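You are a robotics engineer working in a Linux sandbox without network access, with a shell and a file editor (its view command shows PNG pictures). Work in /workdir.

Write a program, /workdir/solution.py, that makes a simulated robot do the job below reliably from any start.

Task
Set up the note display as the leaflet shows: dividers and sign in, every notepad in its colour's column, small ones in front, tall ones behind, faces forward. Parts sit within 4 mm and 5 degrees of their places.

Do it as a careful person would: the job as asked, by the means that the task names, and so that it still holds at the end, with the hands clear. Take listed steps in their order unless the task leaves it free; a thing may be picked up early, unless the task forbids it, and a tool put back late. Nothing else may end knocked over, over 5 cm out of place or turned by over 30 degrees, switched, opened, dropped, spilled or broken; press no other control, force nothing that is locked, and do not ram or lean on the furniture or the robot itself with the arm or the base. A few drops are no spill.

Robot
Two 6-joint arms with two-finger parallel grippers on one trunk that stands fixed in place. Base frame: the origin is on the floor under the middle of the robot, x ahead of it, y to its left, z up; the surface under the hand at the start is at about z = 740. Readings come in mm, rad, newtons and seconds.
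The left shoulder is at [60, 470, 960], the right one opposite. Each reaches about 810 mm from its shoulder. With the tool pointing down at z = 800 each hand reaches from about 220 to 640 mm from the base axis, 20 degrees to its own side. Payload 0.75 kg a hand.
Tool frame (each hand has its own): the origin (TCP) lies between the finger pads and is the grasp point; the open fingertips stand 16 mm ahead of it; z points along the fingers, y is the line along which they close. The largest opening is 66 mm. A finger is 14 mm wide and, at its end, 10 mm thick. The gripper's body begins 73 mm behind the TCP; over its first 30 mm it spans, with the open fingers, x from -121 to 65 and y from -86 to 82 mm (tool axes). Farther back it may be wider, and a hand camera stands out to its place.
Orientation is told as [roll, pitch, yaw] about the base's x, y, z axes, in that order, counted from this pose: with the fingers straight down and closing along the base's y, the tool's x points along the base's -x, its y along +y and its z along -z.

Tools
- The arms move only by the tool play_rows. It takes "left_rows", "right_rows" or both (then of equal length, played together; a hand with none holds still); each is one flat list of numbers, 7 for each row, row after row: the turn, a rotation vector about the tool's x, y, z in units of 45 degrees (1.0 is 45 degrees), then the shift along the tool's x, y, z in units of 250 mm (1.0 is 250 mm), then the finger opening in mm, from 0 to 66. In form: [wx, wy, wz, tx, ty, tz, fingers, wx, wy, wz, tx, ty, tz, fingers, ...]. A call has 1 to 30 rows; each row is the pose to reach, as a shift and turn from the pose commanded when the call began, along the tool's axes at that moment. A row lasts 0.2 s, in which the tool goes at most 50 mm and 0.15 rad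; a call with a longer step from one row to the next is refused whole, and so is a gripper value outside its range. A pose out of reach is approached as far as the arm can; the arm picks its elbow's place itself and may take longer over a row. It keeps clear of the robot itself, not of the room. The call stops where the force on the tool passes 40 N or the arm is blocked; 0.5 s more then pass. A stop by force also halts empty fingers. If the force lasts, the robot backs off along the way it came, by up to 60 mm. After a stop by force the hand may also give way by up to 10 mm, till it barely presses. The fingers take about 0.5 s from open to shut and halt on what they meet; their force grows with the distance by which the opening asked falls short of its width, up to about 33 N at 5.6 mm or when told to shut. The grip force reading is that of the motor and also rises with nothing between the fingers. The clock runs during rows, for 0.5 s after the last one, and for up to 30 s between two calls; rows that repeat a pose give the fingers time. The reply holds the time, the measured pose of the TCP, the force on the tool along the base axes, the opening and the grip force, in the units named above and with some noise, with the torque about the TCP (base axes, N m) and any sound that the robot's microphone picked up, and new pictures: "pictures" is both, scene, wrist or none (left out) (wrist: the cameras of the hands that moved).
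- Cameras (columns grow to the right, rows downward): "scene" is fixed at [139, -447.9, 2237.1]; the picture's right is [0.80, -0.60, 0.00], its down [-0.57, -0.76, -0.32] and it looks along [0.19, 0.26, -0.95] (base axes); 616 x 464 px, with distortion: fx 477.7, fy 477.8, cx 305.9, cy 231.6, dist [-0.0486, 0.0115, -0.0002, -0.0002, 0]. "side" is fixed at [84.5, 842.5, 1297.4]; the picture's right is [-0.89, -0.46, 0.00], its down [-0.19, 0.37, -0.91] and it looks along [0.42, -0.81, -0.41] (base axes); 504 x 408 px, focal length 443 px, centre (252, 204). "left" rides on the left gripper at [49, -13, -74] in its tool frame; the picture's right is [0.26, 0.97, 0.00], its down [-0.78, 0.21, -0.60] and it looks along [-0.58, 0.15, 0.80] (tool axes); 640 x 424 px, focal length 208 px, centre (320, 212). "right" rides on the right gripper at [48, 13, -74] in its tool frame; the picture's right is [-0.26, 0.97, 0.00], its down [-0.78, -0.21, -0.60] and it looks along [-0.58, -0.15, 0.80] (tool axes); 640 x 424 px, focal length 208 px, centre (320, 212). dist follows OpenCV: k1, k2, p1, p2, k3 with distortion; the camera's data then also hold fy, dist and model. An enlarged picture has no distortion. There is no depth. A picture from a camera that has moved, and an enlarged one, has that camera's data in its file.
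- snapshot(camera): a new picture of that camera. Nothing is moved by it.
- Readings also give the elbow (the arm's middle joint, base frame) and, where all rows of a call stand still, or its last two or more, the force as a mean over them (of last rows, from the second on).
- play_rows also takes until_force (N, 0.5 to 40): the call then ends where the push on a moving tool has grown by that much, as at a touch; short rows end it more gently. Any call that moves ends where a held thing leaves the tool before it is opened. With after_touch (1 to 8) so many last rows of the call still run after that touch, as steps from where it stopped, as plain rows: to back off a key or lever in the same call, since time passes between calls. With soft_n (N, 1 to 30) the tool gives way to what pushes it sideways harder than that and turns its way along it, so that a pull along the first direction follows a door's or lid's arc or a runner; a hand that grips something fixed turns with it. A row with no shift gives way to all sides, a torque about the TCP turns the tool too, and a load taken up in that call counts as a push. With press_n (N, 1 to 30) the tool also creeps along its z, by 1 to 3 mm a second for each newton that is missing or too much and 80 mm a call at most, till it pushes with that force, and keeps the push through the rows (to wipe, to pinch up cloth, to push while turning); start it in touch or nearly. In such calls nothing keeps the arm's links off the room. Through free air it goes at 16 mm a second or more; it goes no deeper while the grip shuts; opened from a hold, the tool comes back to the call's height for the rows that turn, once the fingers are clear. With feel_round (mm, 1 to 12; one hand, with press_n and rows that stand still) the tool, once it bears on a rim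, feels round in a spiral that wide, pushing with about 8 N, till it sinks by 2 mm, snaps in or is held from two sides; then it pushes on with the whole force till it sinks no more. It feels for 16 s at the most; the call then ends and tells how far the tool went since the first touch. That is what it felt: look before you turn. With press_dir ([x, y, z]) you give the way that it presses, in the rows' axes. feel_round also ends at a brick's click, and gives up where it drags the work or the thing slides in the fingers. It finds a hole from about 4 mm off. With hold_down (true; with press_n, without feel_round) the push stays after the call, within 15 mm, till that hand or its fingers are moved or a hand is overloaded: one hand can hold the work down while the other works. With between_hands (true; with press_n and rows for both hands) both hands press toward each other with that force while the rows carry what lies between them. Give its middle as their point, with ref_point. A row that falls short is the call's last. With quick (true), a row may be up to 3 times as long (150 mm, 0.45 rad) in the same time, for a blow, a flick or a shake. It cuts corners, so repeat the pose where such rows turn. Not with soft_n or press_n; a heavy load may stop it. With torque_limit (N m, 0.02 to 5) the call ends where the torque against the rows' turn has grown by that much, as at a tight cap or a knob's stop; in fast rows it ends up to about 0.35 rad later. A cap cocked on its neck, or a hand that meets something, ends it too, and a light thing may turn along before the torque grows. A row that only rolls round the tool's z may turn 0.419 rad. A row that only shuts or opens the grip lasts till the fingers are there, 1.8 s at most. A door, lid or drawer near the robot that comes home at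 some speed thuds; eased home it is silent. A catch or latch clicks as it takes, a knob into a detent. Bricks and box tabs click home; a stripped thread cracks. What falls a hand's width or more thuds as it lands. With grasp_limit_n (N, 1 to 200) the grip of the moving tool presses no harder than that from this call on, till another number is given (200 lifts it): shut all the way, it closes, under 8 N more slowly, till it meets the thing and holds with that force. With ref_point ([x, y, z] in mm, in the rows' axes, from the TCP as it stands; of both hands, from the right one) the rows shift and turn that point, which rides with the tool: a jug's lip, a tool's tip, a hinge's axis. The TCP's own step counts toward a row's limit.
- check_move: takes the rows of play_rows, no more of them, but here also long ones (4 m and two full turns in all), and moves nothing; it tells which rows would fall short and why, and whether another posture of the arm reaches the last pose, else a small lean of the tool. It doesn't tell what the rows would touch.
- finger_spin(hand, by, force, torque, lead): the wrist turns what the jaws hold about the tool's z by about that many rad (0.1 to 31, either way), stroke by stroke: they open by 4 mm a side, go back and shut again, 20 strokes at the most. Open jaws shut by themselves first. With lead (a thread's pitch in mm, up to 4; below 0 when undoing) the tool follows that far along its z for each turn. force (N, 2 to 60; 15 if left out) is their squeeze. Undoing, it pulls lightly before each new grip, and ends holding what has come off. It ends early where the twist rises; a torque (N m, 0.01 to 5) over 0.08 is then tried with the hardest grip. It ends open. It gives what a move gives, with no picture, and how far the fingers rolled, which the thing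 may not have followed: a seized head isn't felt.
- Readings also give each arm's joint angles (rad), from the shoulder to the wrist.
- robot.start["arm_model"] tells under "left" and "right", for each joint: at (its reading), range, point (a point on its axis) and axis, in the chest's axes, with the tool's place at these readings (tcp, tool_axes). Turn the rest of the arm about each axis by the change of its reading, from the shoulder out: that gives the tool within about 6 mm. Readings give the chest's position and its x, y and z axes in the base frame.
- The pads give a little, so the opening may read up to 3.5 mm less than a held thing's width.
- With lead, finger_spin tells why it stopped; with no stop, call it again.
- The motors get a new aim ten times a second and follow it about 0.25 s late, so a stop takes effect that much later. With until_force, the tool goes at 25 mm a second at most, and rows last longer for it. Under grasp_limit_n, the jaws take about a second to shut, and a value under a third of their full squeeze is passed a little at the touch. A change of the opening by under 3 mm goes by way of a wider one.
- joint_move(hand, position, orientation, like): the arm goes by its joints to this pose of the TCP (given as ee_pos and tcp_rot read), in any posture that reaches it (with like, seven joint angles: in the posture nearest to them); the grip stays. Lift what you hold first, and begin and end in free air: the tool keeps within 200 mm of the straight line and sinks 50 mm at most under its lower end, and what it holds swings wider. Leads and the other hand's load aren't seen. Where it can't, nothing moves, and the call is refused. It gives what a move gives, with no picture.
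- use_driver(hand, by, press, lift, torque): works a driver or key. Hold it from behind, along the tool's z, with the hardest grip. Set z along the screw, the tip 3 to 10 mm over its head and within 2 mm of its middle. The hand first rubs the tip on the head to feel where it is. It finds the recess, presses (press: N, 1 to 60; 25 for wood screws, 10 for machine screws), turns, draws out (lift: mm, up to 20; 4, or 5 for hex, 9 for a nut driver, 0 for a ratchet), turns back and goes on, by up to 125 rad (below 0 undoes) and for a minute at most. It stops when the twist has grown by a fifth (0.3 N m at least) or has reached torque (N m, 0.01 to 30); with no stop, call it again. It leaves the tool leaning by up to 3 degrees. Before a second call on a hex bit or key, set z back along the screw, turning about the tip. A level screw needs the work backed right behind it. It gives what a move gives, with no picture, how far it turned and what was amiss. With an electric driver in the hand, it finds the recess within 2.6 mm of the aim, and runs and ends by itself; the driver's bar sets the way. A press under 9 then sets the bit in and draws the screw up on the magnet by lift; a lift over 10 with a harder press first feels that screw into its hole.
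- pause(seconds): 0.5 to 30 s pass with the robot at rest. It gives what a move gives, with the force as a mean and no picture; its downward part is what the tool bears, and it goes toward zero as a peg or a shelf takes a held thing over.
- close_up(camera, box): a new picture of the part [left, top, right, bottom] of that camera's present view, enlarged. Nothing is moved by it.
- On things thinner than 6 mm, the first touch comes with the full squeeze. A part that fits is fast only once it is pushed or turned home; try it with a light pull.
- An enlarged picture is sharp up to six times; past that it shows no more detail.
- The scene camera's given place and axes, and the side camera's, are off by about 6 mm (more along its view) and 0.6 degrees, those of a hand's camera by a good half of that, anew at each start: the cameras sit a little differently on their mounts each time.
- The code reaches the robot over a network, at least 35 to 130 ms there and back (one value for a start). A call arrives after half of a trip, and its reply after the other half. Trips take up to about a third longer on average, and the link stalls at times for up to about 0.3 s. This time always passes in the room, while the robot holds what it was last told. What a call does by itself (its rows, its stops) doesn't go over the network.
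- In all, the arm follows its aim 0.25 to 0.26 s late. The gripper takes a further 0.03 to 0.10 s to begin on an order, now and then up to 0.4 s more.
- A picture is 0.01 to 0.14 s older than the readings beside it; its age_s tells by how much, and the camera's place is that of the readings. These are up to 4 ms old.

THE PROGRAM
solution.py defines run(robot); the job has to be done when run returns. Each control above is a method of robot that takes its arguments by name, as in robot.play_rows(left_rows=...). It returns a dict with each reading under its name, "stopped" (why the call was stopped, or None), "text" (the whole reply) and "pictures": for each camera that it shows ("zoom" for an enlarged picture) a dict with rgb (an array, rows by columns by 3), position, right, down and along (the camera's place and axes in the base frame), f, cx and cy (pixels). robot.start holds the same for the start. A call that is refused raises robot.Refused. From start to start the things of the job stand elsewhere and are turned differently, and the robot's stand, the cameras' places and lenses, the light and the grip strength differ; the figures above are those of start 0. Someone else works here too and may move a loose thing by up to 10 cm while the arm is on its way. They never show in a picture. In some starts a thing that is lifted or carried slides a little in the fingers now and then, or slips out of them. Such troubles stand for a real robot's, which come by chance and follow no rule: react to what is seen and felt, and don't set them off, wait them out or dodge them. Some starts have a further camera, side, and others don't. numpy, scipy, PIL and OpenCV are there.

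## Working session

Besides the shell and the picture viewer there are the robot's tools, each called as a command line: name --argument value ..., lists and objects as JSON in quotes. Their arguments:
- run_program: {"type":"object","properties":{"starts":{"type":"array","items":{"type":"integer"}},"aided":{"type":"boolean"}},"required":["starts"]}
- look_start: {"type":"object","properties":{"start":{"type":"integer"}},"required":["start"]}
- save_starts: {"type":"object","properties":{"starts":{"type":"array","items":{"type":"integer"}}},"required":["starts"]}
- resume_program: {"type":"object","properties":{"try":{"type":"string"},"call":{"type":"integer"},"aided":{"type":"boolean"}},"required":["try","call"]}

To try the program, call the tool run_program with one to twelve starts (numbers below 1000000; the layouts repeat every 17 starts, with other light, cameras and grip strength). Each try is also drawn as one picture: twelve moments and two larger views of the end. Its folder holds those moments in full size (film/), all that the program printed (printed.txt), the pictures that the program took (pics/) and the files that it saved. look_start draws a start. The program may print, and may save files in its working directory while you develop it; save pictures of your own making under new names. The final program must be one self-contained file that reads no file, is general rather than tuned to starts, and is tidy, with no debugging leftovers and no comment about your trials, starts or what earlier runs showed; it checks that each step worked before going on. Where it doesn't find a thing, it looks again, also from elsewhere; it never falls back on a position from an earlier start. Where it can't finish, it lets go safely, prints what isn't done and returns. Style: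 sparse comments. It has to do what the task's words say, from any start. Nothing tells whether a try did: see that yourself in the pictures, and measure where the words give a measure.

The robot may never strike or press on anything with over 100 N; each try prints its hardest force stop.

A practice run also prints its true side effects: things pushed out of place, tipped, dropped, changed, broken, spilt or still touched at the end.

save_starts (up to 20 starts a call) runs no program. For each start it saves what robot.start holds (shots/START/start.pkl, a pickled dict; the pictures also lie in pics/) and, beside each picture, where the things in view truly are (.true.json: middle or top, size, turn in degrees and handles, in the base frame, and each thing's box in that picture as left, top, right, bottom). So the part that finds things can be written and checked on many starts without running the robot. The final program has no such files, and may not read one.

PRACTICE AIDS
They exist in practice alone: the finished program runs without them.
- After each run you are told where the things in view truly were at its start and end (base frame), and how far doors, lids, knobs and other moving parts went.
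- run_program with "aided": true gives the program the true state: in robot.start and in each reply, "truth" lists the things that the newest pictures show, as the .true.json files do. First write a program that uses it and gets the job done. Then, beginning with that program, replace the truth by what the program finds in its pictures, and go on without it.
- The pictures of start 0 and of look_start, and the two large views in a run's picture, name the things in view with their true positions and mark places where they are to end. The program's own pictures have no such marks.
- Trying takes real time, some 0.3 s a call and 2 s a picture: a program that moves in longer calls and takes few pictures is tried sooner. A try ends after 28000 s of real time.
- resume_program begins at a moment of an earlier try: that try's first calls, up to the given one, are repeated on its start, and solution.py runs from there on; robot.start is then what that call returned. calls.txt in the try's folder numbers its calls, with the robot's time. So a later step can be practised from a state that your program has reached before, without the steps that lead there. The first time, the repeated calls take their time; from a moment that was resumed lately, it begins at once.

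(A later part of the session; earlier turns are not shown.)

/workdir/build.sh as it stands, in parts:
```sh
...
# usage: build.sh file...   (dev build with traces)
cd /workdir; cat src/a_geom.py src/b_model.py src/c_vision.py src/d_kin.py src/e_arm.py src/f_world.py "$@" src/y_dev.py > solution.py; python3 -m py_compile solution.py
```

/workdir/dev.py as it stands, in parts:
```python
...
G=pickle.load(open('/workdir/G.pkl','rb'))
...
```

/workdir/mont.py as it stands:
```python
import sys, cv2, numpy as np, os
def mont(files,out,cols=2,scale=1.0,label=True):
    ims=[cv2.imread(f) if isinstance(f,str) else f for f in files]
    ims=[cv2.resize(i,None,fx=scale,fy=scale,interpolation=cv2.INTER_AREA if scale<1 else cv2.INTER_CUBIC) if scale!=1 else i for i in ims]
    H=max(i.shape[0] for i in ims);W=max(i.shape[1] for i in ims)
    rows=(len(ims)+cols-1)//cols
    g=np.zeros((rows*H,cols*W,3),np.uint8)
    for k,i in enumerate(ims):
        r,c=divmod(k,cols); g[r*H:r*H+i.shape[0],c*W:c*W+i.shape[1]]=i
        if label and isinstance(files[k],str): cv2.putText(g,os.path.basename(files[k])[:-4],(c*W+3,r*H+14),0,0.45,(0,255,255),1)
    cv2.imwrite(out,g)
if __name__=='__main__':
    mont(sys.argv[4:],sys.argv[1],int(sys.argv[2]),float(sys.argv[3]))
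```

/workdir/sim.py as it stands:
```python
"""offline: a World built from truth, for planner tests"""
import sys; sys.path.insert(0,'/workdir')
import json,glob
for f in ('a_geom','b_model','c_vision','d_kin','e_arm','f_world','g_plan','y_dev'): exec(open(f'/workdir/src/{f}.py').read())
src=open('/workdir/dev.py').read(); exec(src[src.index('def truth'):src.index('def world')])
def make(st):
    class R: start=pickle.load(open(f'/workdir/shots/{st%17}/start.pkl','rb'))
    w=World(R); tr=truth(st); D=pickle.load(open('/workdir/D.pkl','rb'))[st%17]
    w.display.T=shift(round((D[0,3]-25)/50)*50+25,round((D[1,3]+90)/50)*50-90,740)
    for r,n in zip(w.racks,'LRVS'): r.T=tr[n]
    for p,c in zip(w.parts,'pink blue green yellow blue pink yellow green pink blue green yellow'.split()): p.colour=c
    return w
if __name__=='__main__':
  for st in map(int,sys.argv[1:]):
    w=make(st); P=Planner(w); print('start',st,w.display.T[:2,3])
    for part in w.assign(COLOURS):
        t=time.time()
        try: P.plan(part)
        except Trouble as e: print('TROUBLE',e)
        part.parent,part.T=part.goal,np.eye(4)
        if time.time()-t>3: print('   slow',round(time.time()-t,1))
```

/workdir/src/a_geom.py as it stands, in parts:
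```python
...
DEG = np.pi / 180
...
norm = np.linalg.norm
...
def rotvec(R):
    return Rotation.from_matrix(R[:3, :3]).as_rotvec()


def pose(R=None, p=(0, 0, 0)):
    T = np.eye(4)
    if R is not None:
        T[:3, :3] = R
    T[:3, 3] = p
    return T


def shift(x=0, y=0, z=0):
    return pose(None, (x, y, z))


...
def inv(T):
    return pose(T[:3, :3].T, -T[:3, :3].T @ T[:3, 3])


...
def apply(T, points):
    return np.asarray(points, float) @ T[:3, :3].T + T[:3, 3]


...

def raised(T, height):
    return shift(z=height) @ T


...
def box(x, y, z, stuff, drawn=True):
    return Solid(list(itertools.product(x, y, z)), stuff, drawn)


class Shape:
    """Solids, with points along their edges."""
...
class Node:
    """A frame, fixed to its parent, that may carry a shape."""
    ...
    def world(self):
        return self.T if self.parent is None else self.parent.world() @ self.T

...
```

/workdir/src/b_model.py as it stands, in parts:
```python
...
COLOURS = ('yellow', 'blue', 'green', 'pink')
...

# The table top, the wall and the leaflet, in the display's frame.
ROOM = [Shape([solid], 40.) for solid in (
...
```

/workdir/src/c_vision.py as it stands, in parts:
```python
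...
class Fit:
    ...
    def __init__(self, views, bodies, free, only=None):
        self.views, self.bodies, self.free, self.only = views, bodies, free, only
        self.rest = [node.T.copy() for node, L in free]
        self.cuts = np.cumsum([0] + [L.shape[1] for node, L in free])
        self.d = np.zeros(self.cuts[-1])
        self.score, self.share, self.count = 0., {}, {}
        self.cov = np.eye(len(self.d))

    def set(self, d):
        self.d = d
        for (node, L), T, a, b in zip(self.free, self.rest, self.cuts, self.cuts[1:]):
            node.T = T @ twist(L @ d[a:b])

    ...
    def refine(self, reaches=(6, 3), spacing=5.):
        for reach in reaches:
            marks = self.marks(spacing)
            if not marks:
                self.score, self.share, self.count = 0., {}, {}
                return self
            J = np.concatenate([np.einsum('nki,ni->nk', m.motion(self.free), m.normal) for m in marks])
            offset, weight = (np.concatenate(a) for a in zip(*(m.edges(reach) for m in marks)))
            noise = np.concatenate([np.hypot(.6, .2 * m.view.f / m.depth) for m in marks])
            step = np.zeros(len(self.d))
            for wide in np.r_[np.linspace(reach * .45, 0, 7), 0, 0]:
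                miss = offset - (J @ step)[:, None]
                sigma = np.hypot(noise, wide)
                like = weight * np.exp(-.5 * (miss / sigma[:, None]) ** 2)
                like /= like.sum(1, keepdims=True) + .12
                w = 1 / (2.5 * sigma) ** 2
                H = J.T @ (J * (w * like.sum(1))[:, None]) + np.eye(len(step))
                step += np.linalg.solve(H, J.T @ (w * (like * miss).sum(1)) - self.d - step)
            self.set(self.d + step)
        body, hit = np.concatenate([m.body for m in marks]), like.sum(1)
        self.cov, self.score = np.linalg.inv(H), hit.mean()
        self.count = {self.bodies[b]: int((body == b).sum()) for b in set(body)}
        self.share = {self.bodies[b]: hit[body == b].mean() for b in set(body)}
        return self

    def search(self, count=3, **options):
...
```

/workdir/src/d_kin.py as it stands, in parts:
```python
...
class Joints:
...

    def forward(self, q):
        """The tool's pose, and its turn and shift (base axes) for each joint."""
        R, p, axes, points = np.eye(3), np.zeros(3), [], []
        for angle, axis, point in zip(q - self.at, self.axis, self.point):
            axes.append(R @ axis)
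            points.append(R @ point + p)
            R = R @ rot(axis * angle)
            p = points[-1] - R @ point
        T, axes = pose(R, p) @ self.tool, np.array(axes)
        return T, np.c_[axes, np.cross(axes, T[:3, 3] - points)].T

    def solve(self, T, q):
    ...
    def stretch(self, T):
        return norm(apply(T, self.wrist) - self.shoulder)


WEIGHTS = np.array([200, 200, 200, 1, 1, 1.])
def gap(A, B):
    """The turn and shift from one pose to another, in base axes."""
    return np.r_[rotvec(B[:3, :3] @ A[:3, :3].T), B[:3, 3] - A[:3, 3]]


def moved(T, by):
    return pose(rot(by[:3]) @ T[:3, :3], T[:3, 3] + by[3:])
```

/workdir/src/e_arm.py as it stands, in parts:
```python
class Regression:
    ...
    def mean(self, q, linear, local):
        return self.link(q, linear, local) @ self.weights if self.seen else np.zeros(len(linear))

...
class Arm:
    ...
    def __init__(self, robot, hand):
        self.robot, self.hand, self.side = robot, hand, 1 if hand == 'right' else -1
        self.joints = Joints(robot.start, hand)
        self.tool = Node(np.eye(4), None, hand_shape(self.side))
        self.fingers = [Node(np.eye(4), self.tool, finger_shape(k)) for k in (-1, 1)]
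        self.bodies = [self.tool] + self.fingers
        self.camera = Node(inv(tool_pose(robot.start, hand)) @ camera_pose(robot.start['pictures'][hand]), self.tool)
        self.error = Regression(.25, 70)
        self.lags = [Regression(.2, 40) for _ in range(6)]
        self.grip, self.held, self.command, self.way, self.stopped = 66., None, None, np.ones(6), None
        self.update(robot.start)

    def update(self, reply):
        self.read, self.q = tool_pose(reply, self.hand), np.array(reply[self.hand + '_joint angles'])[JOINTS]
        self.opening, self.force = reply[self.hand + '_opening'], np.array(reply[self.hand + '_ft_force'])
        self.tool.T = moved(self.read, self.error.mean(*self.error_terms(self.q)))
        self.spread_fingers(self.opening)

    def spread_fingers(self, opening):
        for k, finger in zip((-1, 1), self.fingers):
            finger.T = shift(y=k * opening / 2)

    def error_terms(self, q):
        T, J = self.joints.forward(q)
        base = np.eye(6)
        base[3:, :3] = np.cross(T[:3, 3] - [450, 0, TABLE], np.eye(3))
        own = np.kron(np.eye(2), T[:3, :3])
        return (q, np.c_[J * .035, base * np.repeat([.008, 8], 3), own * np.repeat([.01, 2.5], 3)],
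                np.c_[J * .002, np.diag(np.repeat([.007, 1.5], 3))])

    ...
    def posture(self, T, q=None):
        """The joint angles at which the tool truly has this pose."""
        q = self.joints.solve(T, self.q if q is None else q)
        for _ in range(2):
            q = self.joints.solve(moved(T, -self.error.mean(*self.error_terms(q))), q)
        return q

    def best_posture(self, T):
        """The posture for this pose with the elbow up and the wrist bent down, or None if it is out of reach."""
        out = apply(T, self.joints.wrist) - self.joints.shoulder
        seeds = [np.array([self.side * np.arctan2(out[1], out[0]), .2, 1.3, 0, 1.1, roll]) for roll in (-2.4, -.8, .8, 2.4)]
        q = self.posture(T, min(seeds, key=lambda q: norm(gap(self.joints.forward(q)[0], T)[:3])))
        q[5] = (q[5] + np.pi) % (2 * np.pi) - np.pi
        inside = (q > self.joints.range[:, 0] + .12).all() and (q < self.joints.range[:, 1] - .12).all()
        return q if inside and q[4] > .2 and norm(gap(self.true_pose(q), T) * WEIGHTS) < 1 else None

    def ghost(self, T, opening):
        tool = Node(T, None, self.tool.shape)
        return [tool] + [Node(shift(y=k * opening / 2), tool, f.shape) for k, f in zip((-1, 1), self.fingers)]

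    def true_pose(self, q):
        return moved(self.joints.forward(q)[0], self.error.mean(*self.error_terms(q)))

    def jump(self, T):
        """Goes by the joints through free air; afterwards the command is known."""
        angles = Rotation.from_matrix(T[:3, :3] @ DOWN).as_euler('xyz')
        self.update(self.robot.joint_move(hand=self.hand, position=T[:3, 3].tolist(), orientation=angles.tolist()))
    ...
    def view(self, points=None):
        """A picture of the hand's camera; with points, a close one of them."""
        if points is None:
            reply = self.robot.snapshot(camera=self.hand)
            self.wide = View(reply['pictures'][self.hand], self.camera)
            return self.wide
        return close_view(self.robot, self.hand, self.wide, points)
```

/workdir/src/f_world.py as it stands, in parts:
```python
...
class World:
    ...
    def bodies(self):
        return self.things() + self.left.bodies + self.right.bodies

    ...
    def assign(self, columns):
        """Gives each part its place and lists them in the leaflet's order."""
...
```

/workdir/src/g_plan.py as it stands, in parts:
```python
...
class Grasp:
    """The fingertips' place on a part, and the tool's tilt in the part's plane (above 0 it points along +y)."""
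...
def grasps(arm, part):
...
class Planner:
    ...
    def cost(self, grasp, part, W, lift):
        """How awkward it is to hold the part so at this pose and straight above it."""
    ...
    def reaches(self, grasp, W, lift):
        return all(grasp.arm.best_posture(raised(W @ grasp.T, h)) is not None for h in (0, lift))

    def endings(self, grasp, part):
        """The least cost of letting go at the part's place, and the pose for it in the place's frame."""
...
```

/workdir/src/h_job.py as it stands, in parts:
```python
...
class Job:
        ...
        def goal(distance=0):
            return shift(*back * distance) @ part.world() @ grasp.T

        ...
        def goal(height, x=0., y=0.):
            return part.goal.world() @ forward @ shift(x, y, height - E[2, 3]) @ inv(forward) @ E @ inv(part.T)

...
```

View /workdir/v/m.png

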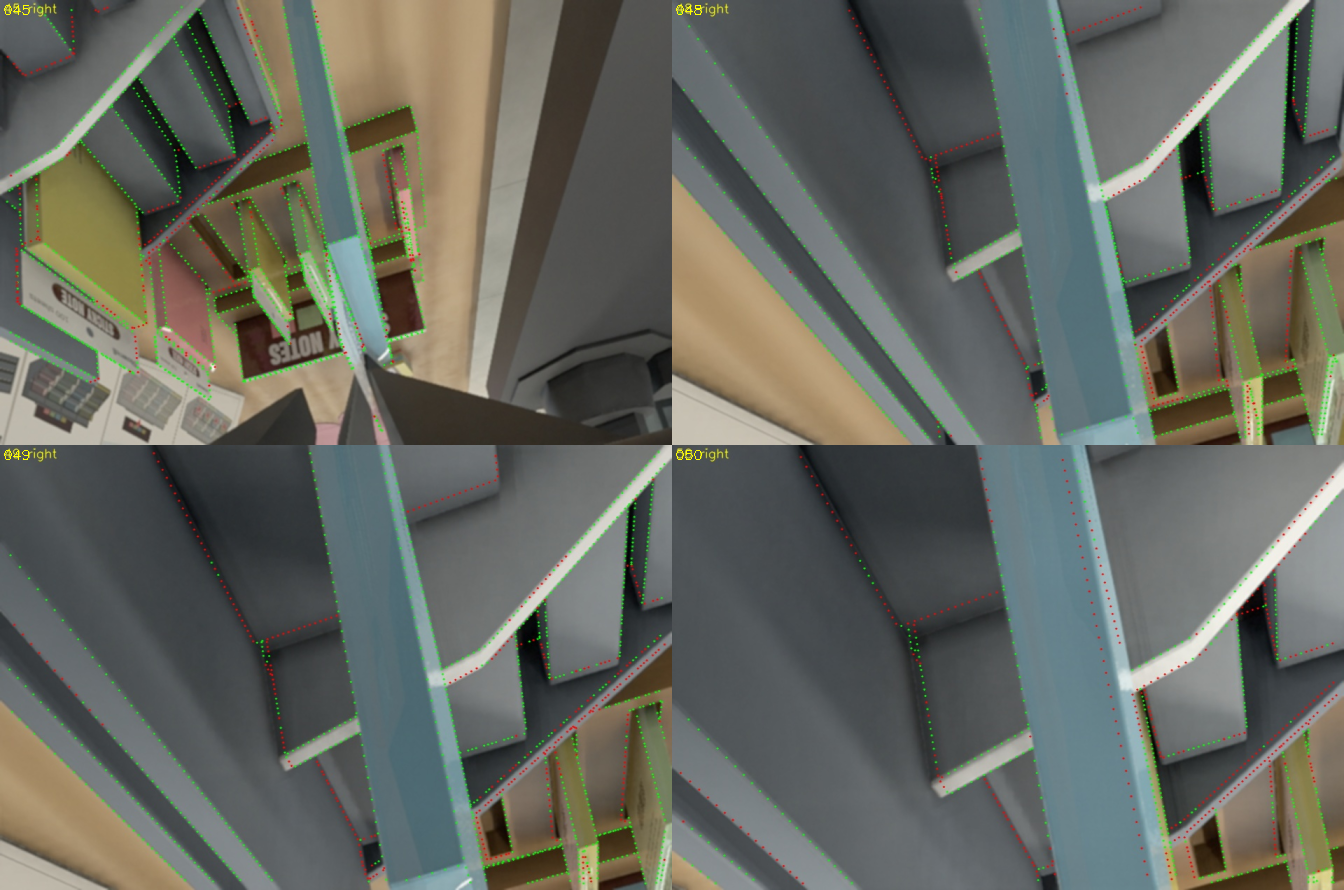

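```bash
cd /workdir; python3 -c "
import cv2
for n in ('09_288s','11_404s'):
    print(cv2.imread(f'runs/011_start5/film/{n}.png').shape)
print(cv2.imread('runs/011_start5/film.png').shape)
"; python3 mont.py v/m.png 2 1 runs/011_start5/film/09_288s.png runs/011_start5/film/11_404s.png; tail -30 runs/011_start5/calls.txt | cut -c1-200; ls runs/011_start5/pics | tail -4
```

```text
(400, 640, 3)
(400, 640, 3)
(1000, 1280, 3)
303 361.1 s play_rows
304 361.1 s snapshot
305 361.4 s close_up
306 363.3 s play_rows
307 365.0 s play_rows
308 367.2 s play_rows
309 369.2 s play_rows
310 369.3 s snapshot
311 369.5 s close_up
312 372.1 s play_rows
313 374.3 s play_rows
314 376.5 s play_rows
315 378.7 s play_rows
316 381.1 s play_rows
317 381.2 s snapshot
318 381.4 s close_up
319 383.4 s play_rows
320 385.0 s play_rows
321 387.1 s play_rows
322 389.2 s play_rows
323 389.3 s snapshot
324 389.5 s close_up
325 392.1 s play_rows
326 394.3 s play_rows
327 396.5 s play_rows
328 398.8 s play_rows
329 401.4 s play_rows
330 401.5 s snapshot
331 401.8 s close_up
332 404.2 s play_rows
366_right.json
366_right.png
367_zoom.json
367_zoom.png
```

View /workdir/runs/011_start5/film.png

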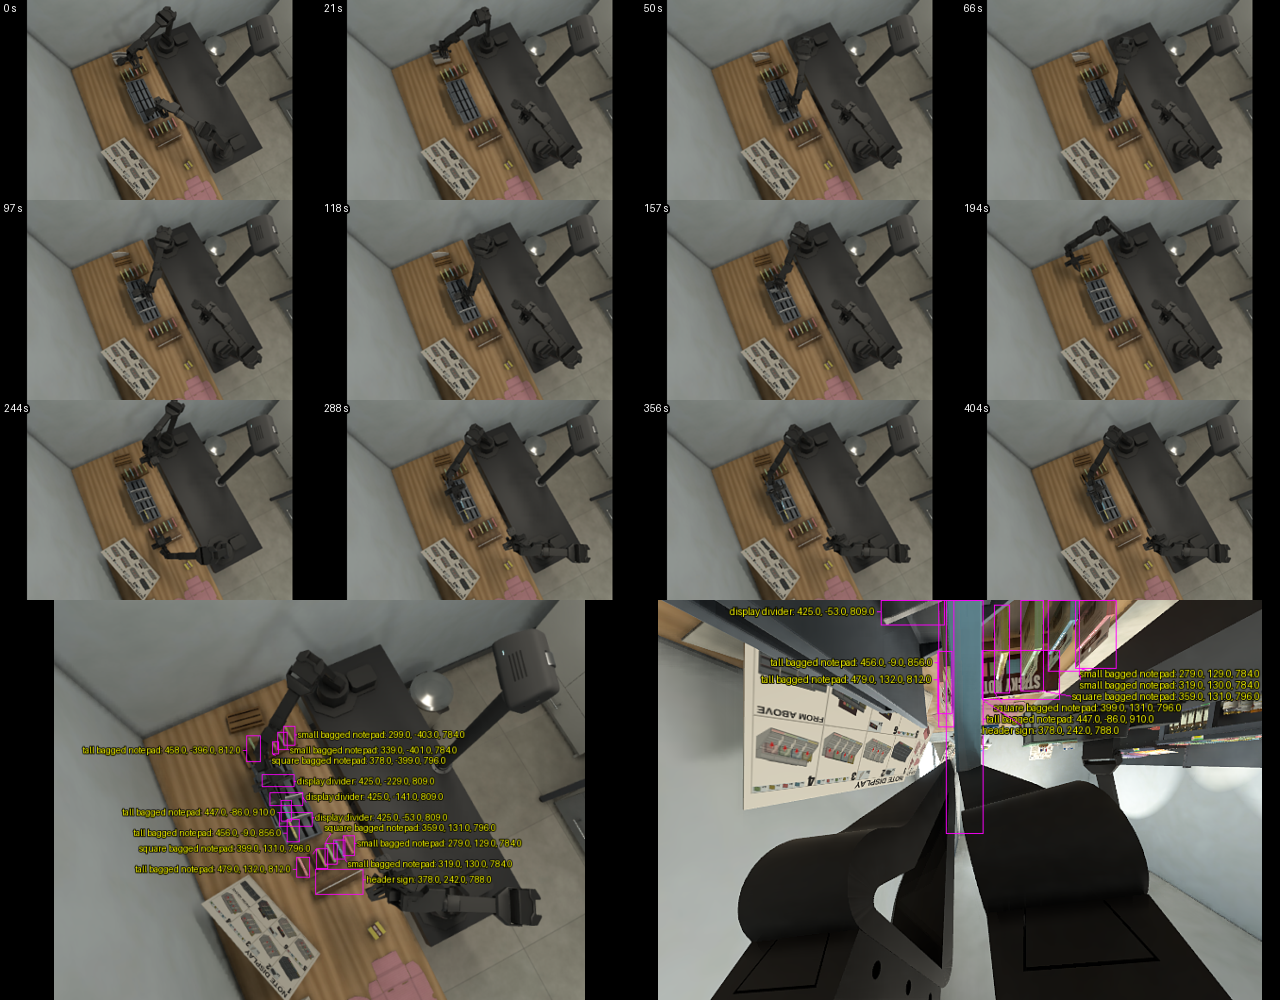

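```bash
cd /workdir; cat > /tmp/s1.py <<'E'
import sys; sys.argv=['x']
exec(open('/workdir/sim.py').read().split("if __name__")[0])
import io
LOGF=None
for st in range(17):
    w=make(st); print(st,w.display.T[:2,3],[ (r.T[:2,3].round().astype(int).tolist(), int(round(rotvec(r.T)[2]/DEG))) for r in w.racks])
w=make(0); a=w.right
print(a.joints.range, a.joints.point, a.joints.wrist, a.joints.axis.round(2), a.joints.at)
print(norm(a.joints.point[2]-a.joints.point[1]), norm(a.joints.point[4]-a.joints.point[2]))
P=Planner(w); part=w.assign(COLOURS)[0]
for g in grasps(a,part):
    W=part.world(); G=part.goal.world()
    print(g, 'pick',round(P.cost(g,part,W,50),2), round(a.joints.stretch(W@g.T)), 'put', round(P.endings(g,part)[0],2), round(a.joints.stretch(raised(G@g.T,93))), P.reaches(g,W,50),P.reaches(g,G,93))
E
python3 /tmp/s1.py
```

```text
0 [525. -90.] [([430, 160], 0), ([485, -340], 0), ([464, -498], -89), ([480, 282], 76)]
1 [ 475. -140.] [([413, 112], 0), ([457, -392], 4), ([412, -523], -94), ([445, 240], 87)]
2 [ 475. -190.] [([474, 74], 1), ([482, -445], 0), ([352, -582], -81), ([464, 225], 63)]
3 [525. -90.] [([495, 174], -7), ([479, -352], 0), ([564, -514], -125), ([490, 284], 87)]
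4 [475. -90.] [([413, 172], -1), ([414, -347], 6), ([483, -509], -63), ([373, 290], 92)]
5 [ 425. -140.] [([379, 131], 1), ([398, -398], 3), ([441, -564], -99), ([378, 242], 91)]
6 [525. -90.] [([484, 167], 5), ([463, -337], 1), ([597, -505], -101), ([511, 326], 97)]
7 [425. -90.] [([406, 164], -5), ([469, -343], 3), ([388, -479], -84), ([394, 318], 102)]
8 [525. -90.] [([449, 181], -1), ([505, -342], -4), ([524, -481], -86), ([478, 323], 94)]
9 [525. -90.] [([443, 178], 2), ([488, -343], 2), ([562, -475], -78), ([465, 317], 100)]
10 [ 475. -140.] [([416, 106], 0), ([418, -399], -5), ([355, -544], -88), ([435, 268], 86)]
11 [525. -90.] [([461, 160], 3), ([503, -342], 3), ([417, -502], -127), ([499, 274], 92)]
12 [ 475. -140.] [([441, 115], -1), ([521, -396], 1), ([391, -522], -94), ([404, 251], 90)]
13 [ 475. -140.] [([413, 116], -3), ([448, -397], -3), ([489, -527], -87), ([487, 251], 101)]
14 [525. -90.] [([512, 177], -2), ([468, -336], -1), ([534, -462], -91), ([487, 278], 89)]
15 [525. -90.] [([456, 162], -1), ([501, -354], 2), ([520, -483], -78), ([534, 322], 93)]
16 [525. -90.] [([475, 179], 1), ([468, -349], 4), ([594, -520], -128), ([504, 328], 99)]
[[-3.05433  3.05433]
 [-1.81514  1.22173]
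 [ 0.03491  3.10669]
 [-3.05433  3.05433]
 [-1.8326   2.19911]
 [-3.05433  3.05433]] [[  60.08799518 -470.0759624   912.        ]
 [  60.08799518 -470.0759624   960.        ]
 [ 111.07147111 -428.75556571 1258.7       ]
 [ 265.52133875 -303.39377574 1279.4       ]
 [ 342.69625258 -240.66290075 1289.7       ]
 [ 341.79661265 -241.56326068 1185.        ]] [  -0.06341755   -0.01897882 -199.71280785] [[ 0.    0.    1.  ]
 [-0.63  0.78  0.  ]
 [-0.63  0.78  0.  ]
 [ 0.77  0.63  0.1 ]
 [-0.63  0.78 -0.  ]
 [-0.01 -0.01 -1.  ]] [ 0.68138  0.02025  1.44723 -0.00087  1.68599  0.67893]
305.824099769786 299.9831495267692
right tilt 15 flip False thick 4.8 at [ 0.  4. 92.] pick 1.79 363 put inf 649 True False
right tilt 15 flip False thick 4.8 at [  0. -16.  78.] pick 2.03 341 put inf 633 True False
right tilt 25 flip False thick 4.8 at [ 0.  1. 92.] pick 0.66 326 put inf 623 True False
right tilt 25 flip False thick 4.8 at [  0. -19.  78.] pick 0.56 304 put inf 608 True False
right tilt 35 flip False thick 4.8 at [ 0. -1. 90.] pick 0.54 291 put inf 600 False True
right tilt 35 flip False thick 4.8 at [  0. -21.  76.] pick 0.54 269 put 2.38 585 False True
right tilt 45 flip False thick 4.8 at [ 0. -3. 88.] pick 0.54 260 put 1.38 578 False True
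right tilt 45 flip False thick 4.8 at [  0. -23.  74.] pick 0.45 239 put 0.28 565 False True
right tilt 55 flip False thick 4.8 at [ 0. -5. 86.] pick 1.81 235 put 0.07 560 False True
right tilt 55 flip False thick 4.8 at [  0. -25.  72.] pick 1.47 217 put 0.02 548 False True
```

```bash
cd /workdir; cat > /tmp/s1.py <<'E'
import sys; sys.argv=['x']
exec(open('/workdir/sim.py').read().split("if __name__")[0])
for st in (0,11,14,15,8):
  w=make(st); a=w.right
  P=Planner(w); part=w.assign(COLOURS)[0]
  print(st)
  for tilt in (20,25,30,35,45,55):
    s=''
    for tip in ((-12,63),(-35,49)):
        g=Grasp(a,part,(0,)+tip,tilt,1,4.8)
        W=part.world(); G=part.goal.world()
        out = apply(W@g.T, a.joints.wrist) - a.joints.shoulder
        q=a.posture(W@g.T,np.array([np.arctan2(out[1], out[0]), .2, 1.3, 0, 1.1, 0]))
        s+=f'  | pick {P.cost(g,part,W,50):.1f} q {q.round(1)} put {P.endings(g,part)[0]:.1f} {a.joints.stretch(raised(G@g.T,93)):.0f}'
    print(tilt,s)
E
python3 /tmp/s1.py
```

```text
0
20   | pick 1.5 q [ 0.   0.2  2.2  0.   0.4 -0. ] put inf 620  | pick 0.5 q [-0.   0.2  2.3  0.   0.3 -0. ] put inf 603
25   | pick 0.6 q [ 0.   0.2  2.3  0.   0.2 -0. ] put inf 608  | pick 0.5 q [-0.   0.2  2.4  0.1  0.1 -0.1] put 3.4 591
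30   | pick 0.5 q [-0.   0.2  2.4  0.1  0.1 -0.1] put 4.5 596  | pick 0.5 q [-0.   0.2  2.4 -0.7 -0.   0.6] put 1.7 580
35   | pick 0.5 q [-0.   0.2  2.4 -0.1 -0.1  0.1] put 2.4 585  | pick 0.3 q [-0.   0.2  2.5 -0.1 -0.2  0.1] put 0.8 570
45   | pick 0.4 q [-0.   0.2  2.5 -0.  -0.4  0. ] put 0.3 565  | pick 0.4 q [-0.   0.3  2.6 -0.  -0.5  0. ] put 0.4 550
55   | pick 1.5 q [-0.   0.3  2.6 -0.  -0.7  0. ] put 0.0 548  | pick 0.5 q [-0.   0.4  2.7 -0.  -0.9  0. ] put 0.4 535
11
20   | pick 1.5 q [ 0.1  0.2  2.3 -0.5  0.5  1.2] put inf 620  | pick 0.5 q [ 0.2  0.2  2.3 -0.6  0.5  1.4] put inf 603
25   | pick 0.6 q [ 0.2  0.2  2.3 -0.8  0.5  1.5] put inf 608  | pick 0.5 q [ 0.2  0.2  2.4 -0.9  0.4  1.7] put 3.4 591
30   | pick 0.5 q [ 0.2  0.2  2.3 -1.   0.5  1.8] put 4.4 596  | pick 0.5 q [ 0.3  0.2  2.4 -1.1  0.5  2. ] put 1.7 580
35   | pick 0.5 q [ 0.3  0.2  2.4 -1.3  0.5  2.1] put 2.4 585  | pick 0.3 q [ 0.3  0.2  2.4 -1.4  0.5  2.2] put 0.8 570
45   | pick 0.4 q [ 0.4  0.3  2.5 -1.7  0.6  2.5] put 0.3 565  | pick 0.4 q [ 0.4  0.3  2.5 -1.7  0.7  2.6] put 0.4 550
55   | pick 1.5 q [ 0.4  0.4  2.5 -1.8  0.9  2.8] put 0.0 548  | pick 0.5 q [ 0.5  0.4  2.5 -1.8  0.9  2.9] put 0.4 535
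14
20   | pick 1.5 q [ 0.1  0.4  1.9 -0.1  0.5  0.2] put inf 620  | pick 0.5 q [ 0.1  0.4  2.  -0.1  0.4  0.2] put inf 603
25   | pick 0.6 q [ 0.1  0.4  2.  -0.2  0.3  0.3] put inf 608  | pick 0.5 q [ 0.1  0.3  2.1 -0.2  0.3  0.3] put 3.3 591
30   | pick 0.5 q [ 0.1  0.3  2.1 -0.3  0.2  0.4] put 4.4 596  | pick 0.5 q [ 0.1  0.3  2.2 -0.5  0.1  0.7] put 1.7 580
35   | pick 0.5 q [ 0.1  0.3  2.1 -1.   0.1  1.1] put 2.3 585  | pick 0.3 q [ 0.1  0.3  2.2 -1.9  0.1  2. ] put 0.8 569
45   | pick 0.4 q [ 0.1  0.4  2.3  0.4 -0.3 -0.3] put 0.3 564  | pick 0.4 q [ 0.1  0.4  2.3  0.3 -0.4 -0.2] put 0.4 550
55   | pick 1.5 q [ 0.1  0.4  2.3  0.2 -0.6 -0.1] put 0.0 547  | pick 0.5 q [ 0.2  0.4  2.4  0.2 -0.7 -0.1] put 0.4 535
15
20   | pick 1.5 q [-0.   0.3  2.   0.2  0.5 -0.4] put inf 620  | pick 0.5 q [-0.   0.3  2.1  0.2  0.4 -0.4] put inf 603
25   | pick 0.6 q [-0.   0.3  2.1  0.3  0.3 -0.5] put inf 608  | pick 0.5 q [-0.   0.3  2.2  0.4  0.3 -0.6] put 3.4 591
30   | pick 0.5 q [-0.   0.3  2.2  0.6  0.2 -0.8] put 4.5 596  | pick 0.5 q [-0.   0.3  2.2  0.9  0.2 -1.2] put 1.7 580
35   | pick 0.5 q [-0.   0.3  2.2  1.4  0.1 -1.6] put 2.4 585  | pick 0.3 q [-0.1  0.3  2.3  1.9  0.2 -2.1] put 0.8 570
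45   | pick 0.4 q [-0.1  0.3  2.3  2.5  0.3 -2.7] put 0.3 565  | pick 0.4 q [-0.1  0.3  2.4  2.6  0.4 -2.9] put 0.4 550
55   | pick 1.5 q [-0.1  0.4  2.4  2.7  0.6 -3. ] put 0.0 548  | pick 0.5 q [-0.1  0.4  2.5  2.7  0.7 -3. ] put 0.4 535
8
20   | pick 1.5 q [ 0.   0.4  2.   0.   0.5 -0.1] put inf 620  | pick 0.5 q [ 0.   0.3  2.1  0.   0.4 -0.1] put inf 603
25   | pick 0.6 q [ 0.   0.3  2.1  0.1  0.3 -0.1] put inf 608  | pick 0.5 q [ 0.   0.3  2.2  0.1  0.2 -0.1] put 3.4 591
30   | pick 0.5 q [ 0.   0.3  2.1  0.1  0.2 -0.1] put 4.4 596  | pick 0.5 q [ 0.   0.3  2.2  0.2  0.1 -0.3] put 1.7 580
35   | pick 0.5 q [ 0.   0.3  2.2  0.8  0.  -0.8] put 2.3 585  | pick 0.3 q [ 0.   0.3  2.3 -0.4 -0.1  0.3] put 0.8 569
45   | pick 0.4 q [ 0.   0.3  2.3 -0.1 -0.3  0.1] put 0.3 564  | pick 0.4 q [ 0.   0.3  2.4 -0.1 -0.4  0.1] put 0.4 550
55   | pick 1.5 q [ 0.   0.4  2.4 -0.1 -0.6  0. ] put 0.0 548  | pick 0.5 q [ 0.   0.4  2.5 -0.1 -0.7  0. ] put 0.4 535
```

```bash
cd /workdir; cp -r src src_v1; python3 - <<'E'
import re
def sub(f,a,b,n=1):
    s=open(f).read(); assert s.count(a)>=1,(f,a); open(f,'w').write(s.replace(a,b) if n==0 else s.replace(a,b,n))
# --- vision: per-view shares
f='src/c_vision.py'
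sub(f,"self.score, self.share, self.count = 0., {}, {}\n        self.cov","self.score, self.hits = 0., []\n        self.cov")
sub(f,"                self.score, self.share, self.count = 0., {}, {}\n","                self.score, self.hits = 0., []\n")
sub(f,"""        body, hit = np.concatenate([m.body for m in marks]), like.sum(1)
        self.cov, self.score = np.linalg.inv(H), hit.mean()
        self.count = {self.bodies[b]: int((body == b).sum()) for b in set(body)}
        self.share = {self.bodies[b]: hit[body == b].mean() for b in set(body)}
        return self
""","""        self.cov, self.score = np.linalg.inv(H), like.sum(1).mean()
        self.hits = list(zip(marks, np.split(like.sum(1), np.cumsum([len(m.px) for m in marks]))))
        return self

    def share(self, nodes, camera=None):
        \"\"\"The share of these bodies' edges that lie on edges of the pictures (of one camera, if given).\"\"\"
        wanted = np.array([body in nodes for body in self.bodies])
        hits = np.concatenate([[]] + [hit[wanted[m.body]] for m, hit in self.hits if camera in (None, m.view.camera)])
        return hits.sum() / (len(hits) + 2)
""")
# --- kinematics
f='src/d_kin.py'
sub(f,'''    def forward(self, q):
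        """The tool's pose, and its turn and shift (base axes) for each joint."""
        R, p''','''    def chain(self, q):
        R, p''')
sub(f,'''        T, axes = pose(R, p) @ self.tool, np.array(axes)
        return T, np.c_[axes, np.cross(axes, T[:3, 3] - points)].T
''','''        return pose(R, p) @ self.tool, np.array(axes), np.array(points)

    def forward(self, q):
        """The tool's pose, and its turn and shift (base axes) for each joint."""
        T, axes, points = self.chain(q)
        return T, np.c_[axes, np.cross(axes, T[:3, 3] - points)].T

    def links(self, q):
        """The frames of the upper arm and the forearm."""
        T, axes, points = self.chain(q)
        return [aimed(points[b] - points[a], axes[1], points[a]) for a, b in ((1, 2), (2, 4))]
''')
sub('src/a_geom.py','''def raised(T, height):''','''def aimed(z, y, p):
    z = z / norm(z)
    x = np.cross(y, z) / norm(np.cross(y, z))
    return pose(np.c_[x, np.cross(z, x), z], p)


def raised(T, height):''')
sub('src/b_model.py','''# The table top, the wall''','''LINK = Shape([box((-38, 38), (-38, 38), (-20, 320), 'mask', False)], 8.)

# The table top, the wall''')
f='src/e_arm.py'
sub(f,"        self.bodies = [self.tool] + self.fingers\n","        self.links = [Node(np.eye(4), None, LINK) for _ in range(2)]\n        self.bodies = [self.tool] + self.fingers + self.links\n")
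sub(f,"""        self.spread_fingers(self.opening)

    def spread_fingers(self, opening):
        for k, finger in zip((-1, 1), self.fingers):
            finger.T = shift(y=k * opening / 2)
""","""        for k, finger in zip((-1, 1), self.fingers):
            finger.T = shift(y=k * self.opening / 2)
        for link, T in zip(self.links, self.joints.links(self.q)):
            link.T = T
""")
s=open(f).read()
a=s.index("    def best_posture"); b=s.index("    def ghost")
s=s[:a]+'''    def best_posture(self, T):
        """The posture for this pose with the elbow up and the forearm least twisted, or None if it is out of reach."""
        out = apply(T, self.joints.wrist) - self.joints.shoulder
        q = self.joints.solve(T, np.array([self.side * np.arctan2(out[1], out[0]), .2, 1.3, 0, 1.1, 0]))
        for _ in range(2):
            twisted = (q[3] + np.pi) % (2 * np.pi) - np.pi
            q[3] = twisted
            if abs(twisted) > 1.7 or (q[4] < 0 and abs(twisted) > np.pi - 1.7):
                q[3:] = twisted - np.sign(twisted) * np.pi, -q[4], q[5] + np.pi
            q[5] = (q[5] + np.pi) % (2 * np.pi) - np.pi
            q = self.posture(T, q)
        inside = (q > self.joints.range[:, 0] + .12).all() and (q < self.joints.range[:, 1] - .12).all()
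        return q if inside and norm(gap(self.true_pose(q), T) * WEIGHTS) < 1 else None

    def stretch(self, T):
        """How far the wrist is from the shoulder when the tool truly has this pose."""
        return self.joints.stretch(moved(T, -self.error.mean(*self.error_terms(self.rough_posture(T)))))

'''+s[b:]
open(f,'w').write(s)
E
cat > /tmp/s2.py <<'E'
import sys; sys.argv=['x']
exec(open('/workdir/sim.py').read().split("if __name__")[0])
w=make(0)
for a in w.arms:
    j=a.joints
    print(j.at.round(3)); T,ax,pt=j.chain(np.zeros(6)); print(ax.round(3),pt.round(1),T.round(2))
    t=time.time()
    for i in range(100): j.forward(j.at)
    print((time.time()-t)*10,'ms')
E
python3 /tmp/s2.py
```

```text
[0.951 0.529 0.876 0.001 1.751 0.95 ]
[[ 0.  0. -1.]
 [-0.  1.  0.]
 [-0.  1. -0.]
 [-0. -0. -1.]
 [-0.  1.  0.]
 [-0.  0. -1.]] [[  59.7  469.9  911.9]
 [  59.7  469.9  960. ]
 [ 119.2  470.  1260. ]
 [ 119.3  470.  1460. ]
 [ 119.3  469.9 1560. ]
 [ 119.3  469.9 1664.7]] [[   1.      0.     -0.    119.26]
 [  -0.      1.     -0.    469.9 ]
 [   0.      0.      1.   1759.76]
 [   0.      0.      0.      1.  ]]
0.2685070037841797 ms
[ 0.681  0.02   1.447 -0.001  1.686  0.679]
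[[ 0.  0.  1.]
 [-0.  1.  0.]
 [-0.  1. -0.]
 [-0.  0.  1.]
 [-0.  1.  0.]
 [-0. -0.  1.]] [[  60.1 -470.1  912. ]
 [  60.1 -470.1  960. ]
 [ 119.7 -470.1 1260. ]
 [ 119.6 -470.1 1460. ]
 [ 119.6 -470.  1560. ]
 [ 119.6 -470.1 1664.7]] [[   1.     -0.     -0.    119.49]
 [   0.      1.     -0.   -470.01]
 [   0.      0.      1.   1759.66]
 [   0.      0.      0.      1.  ]]
0.263974666595459 ms
```

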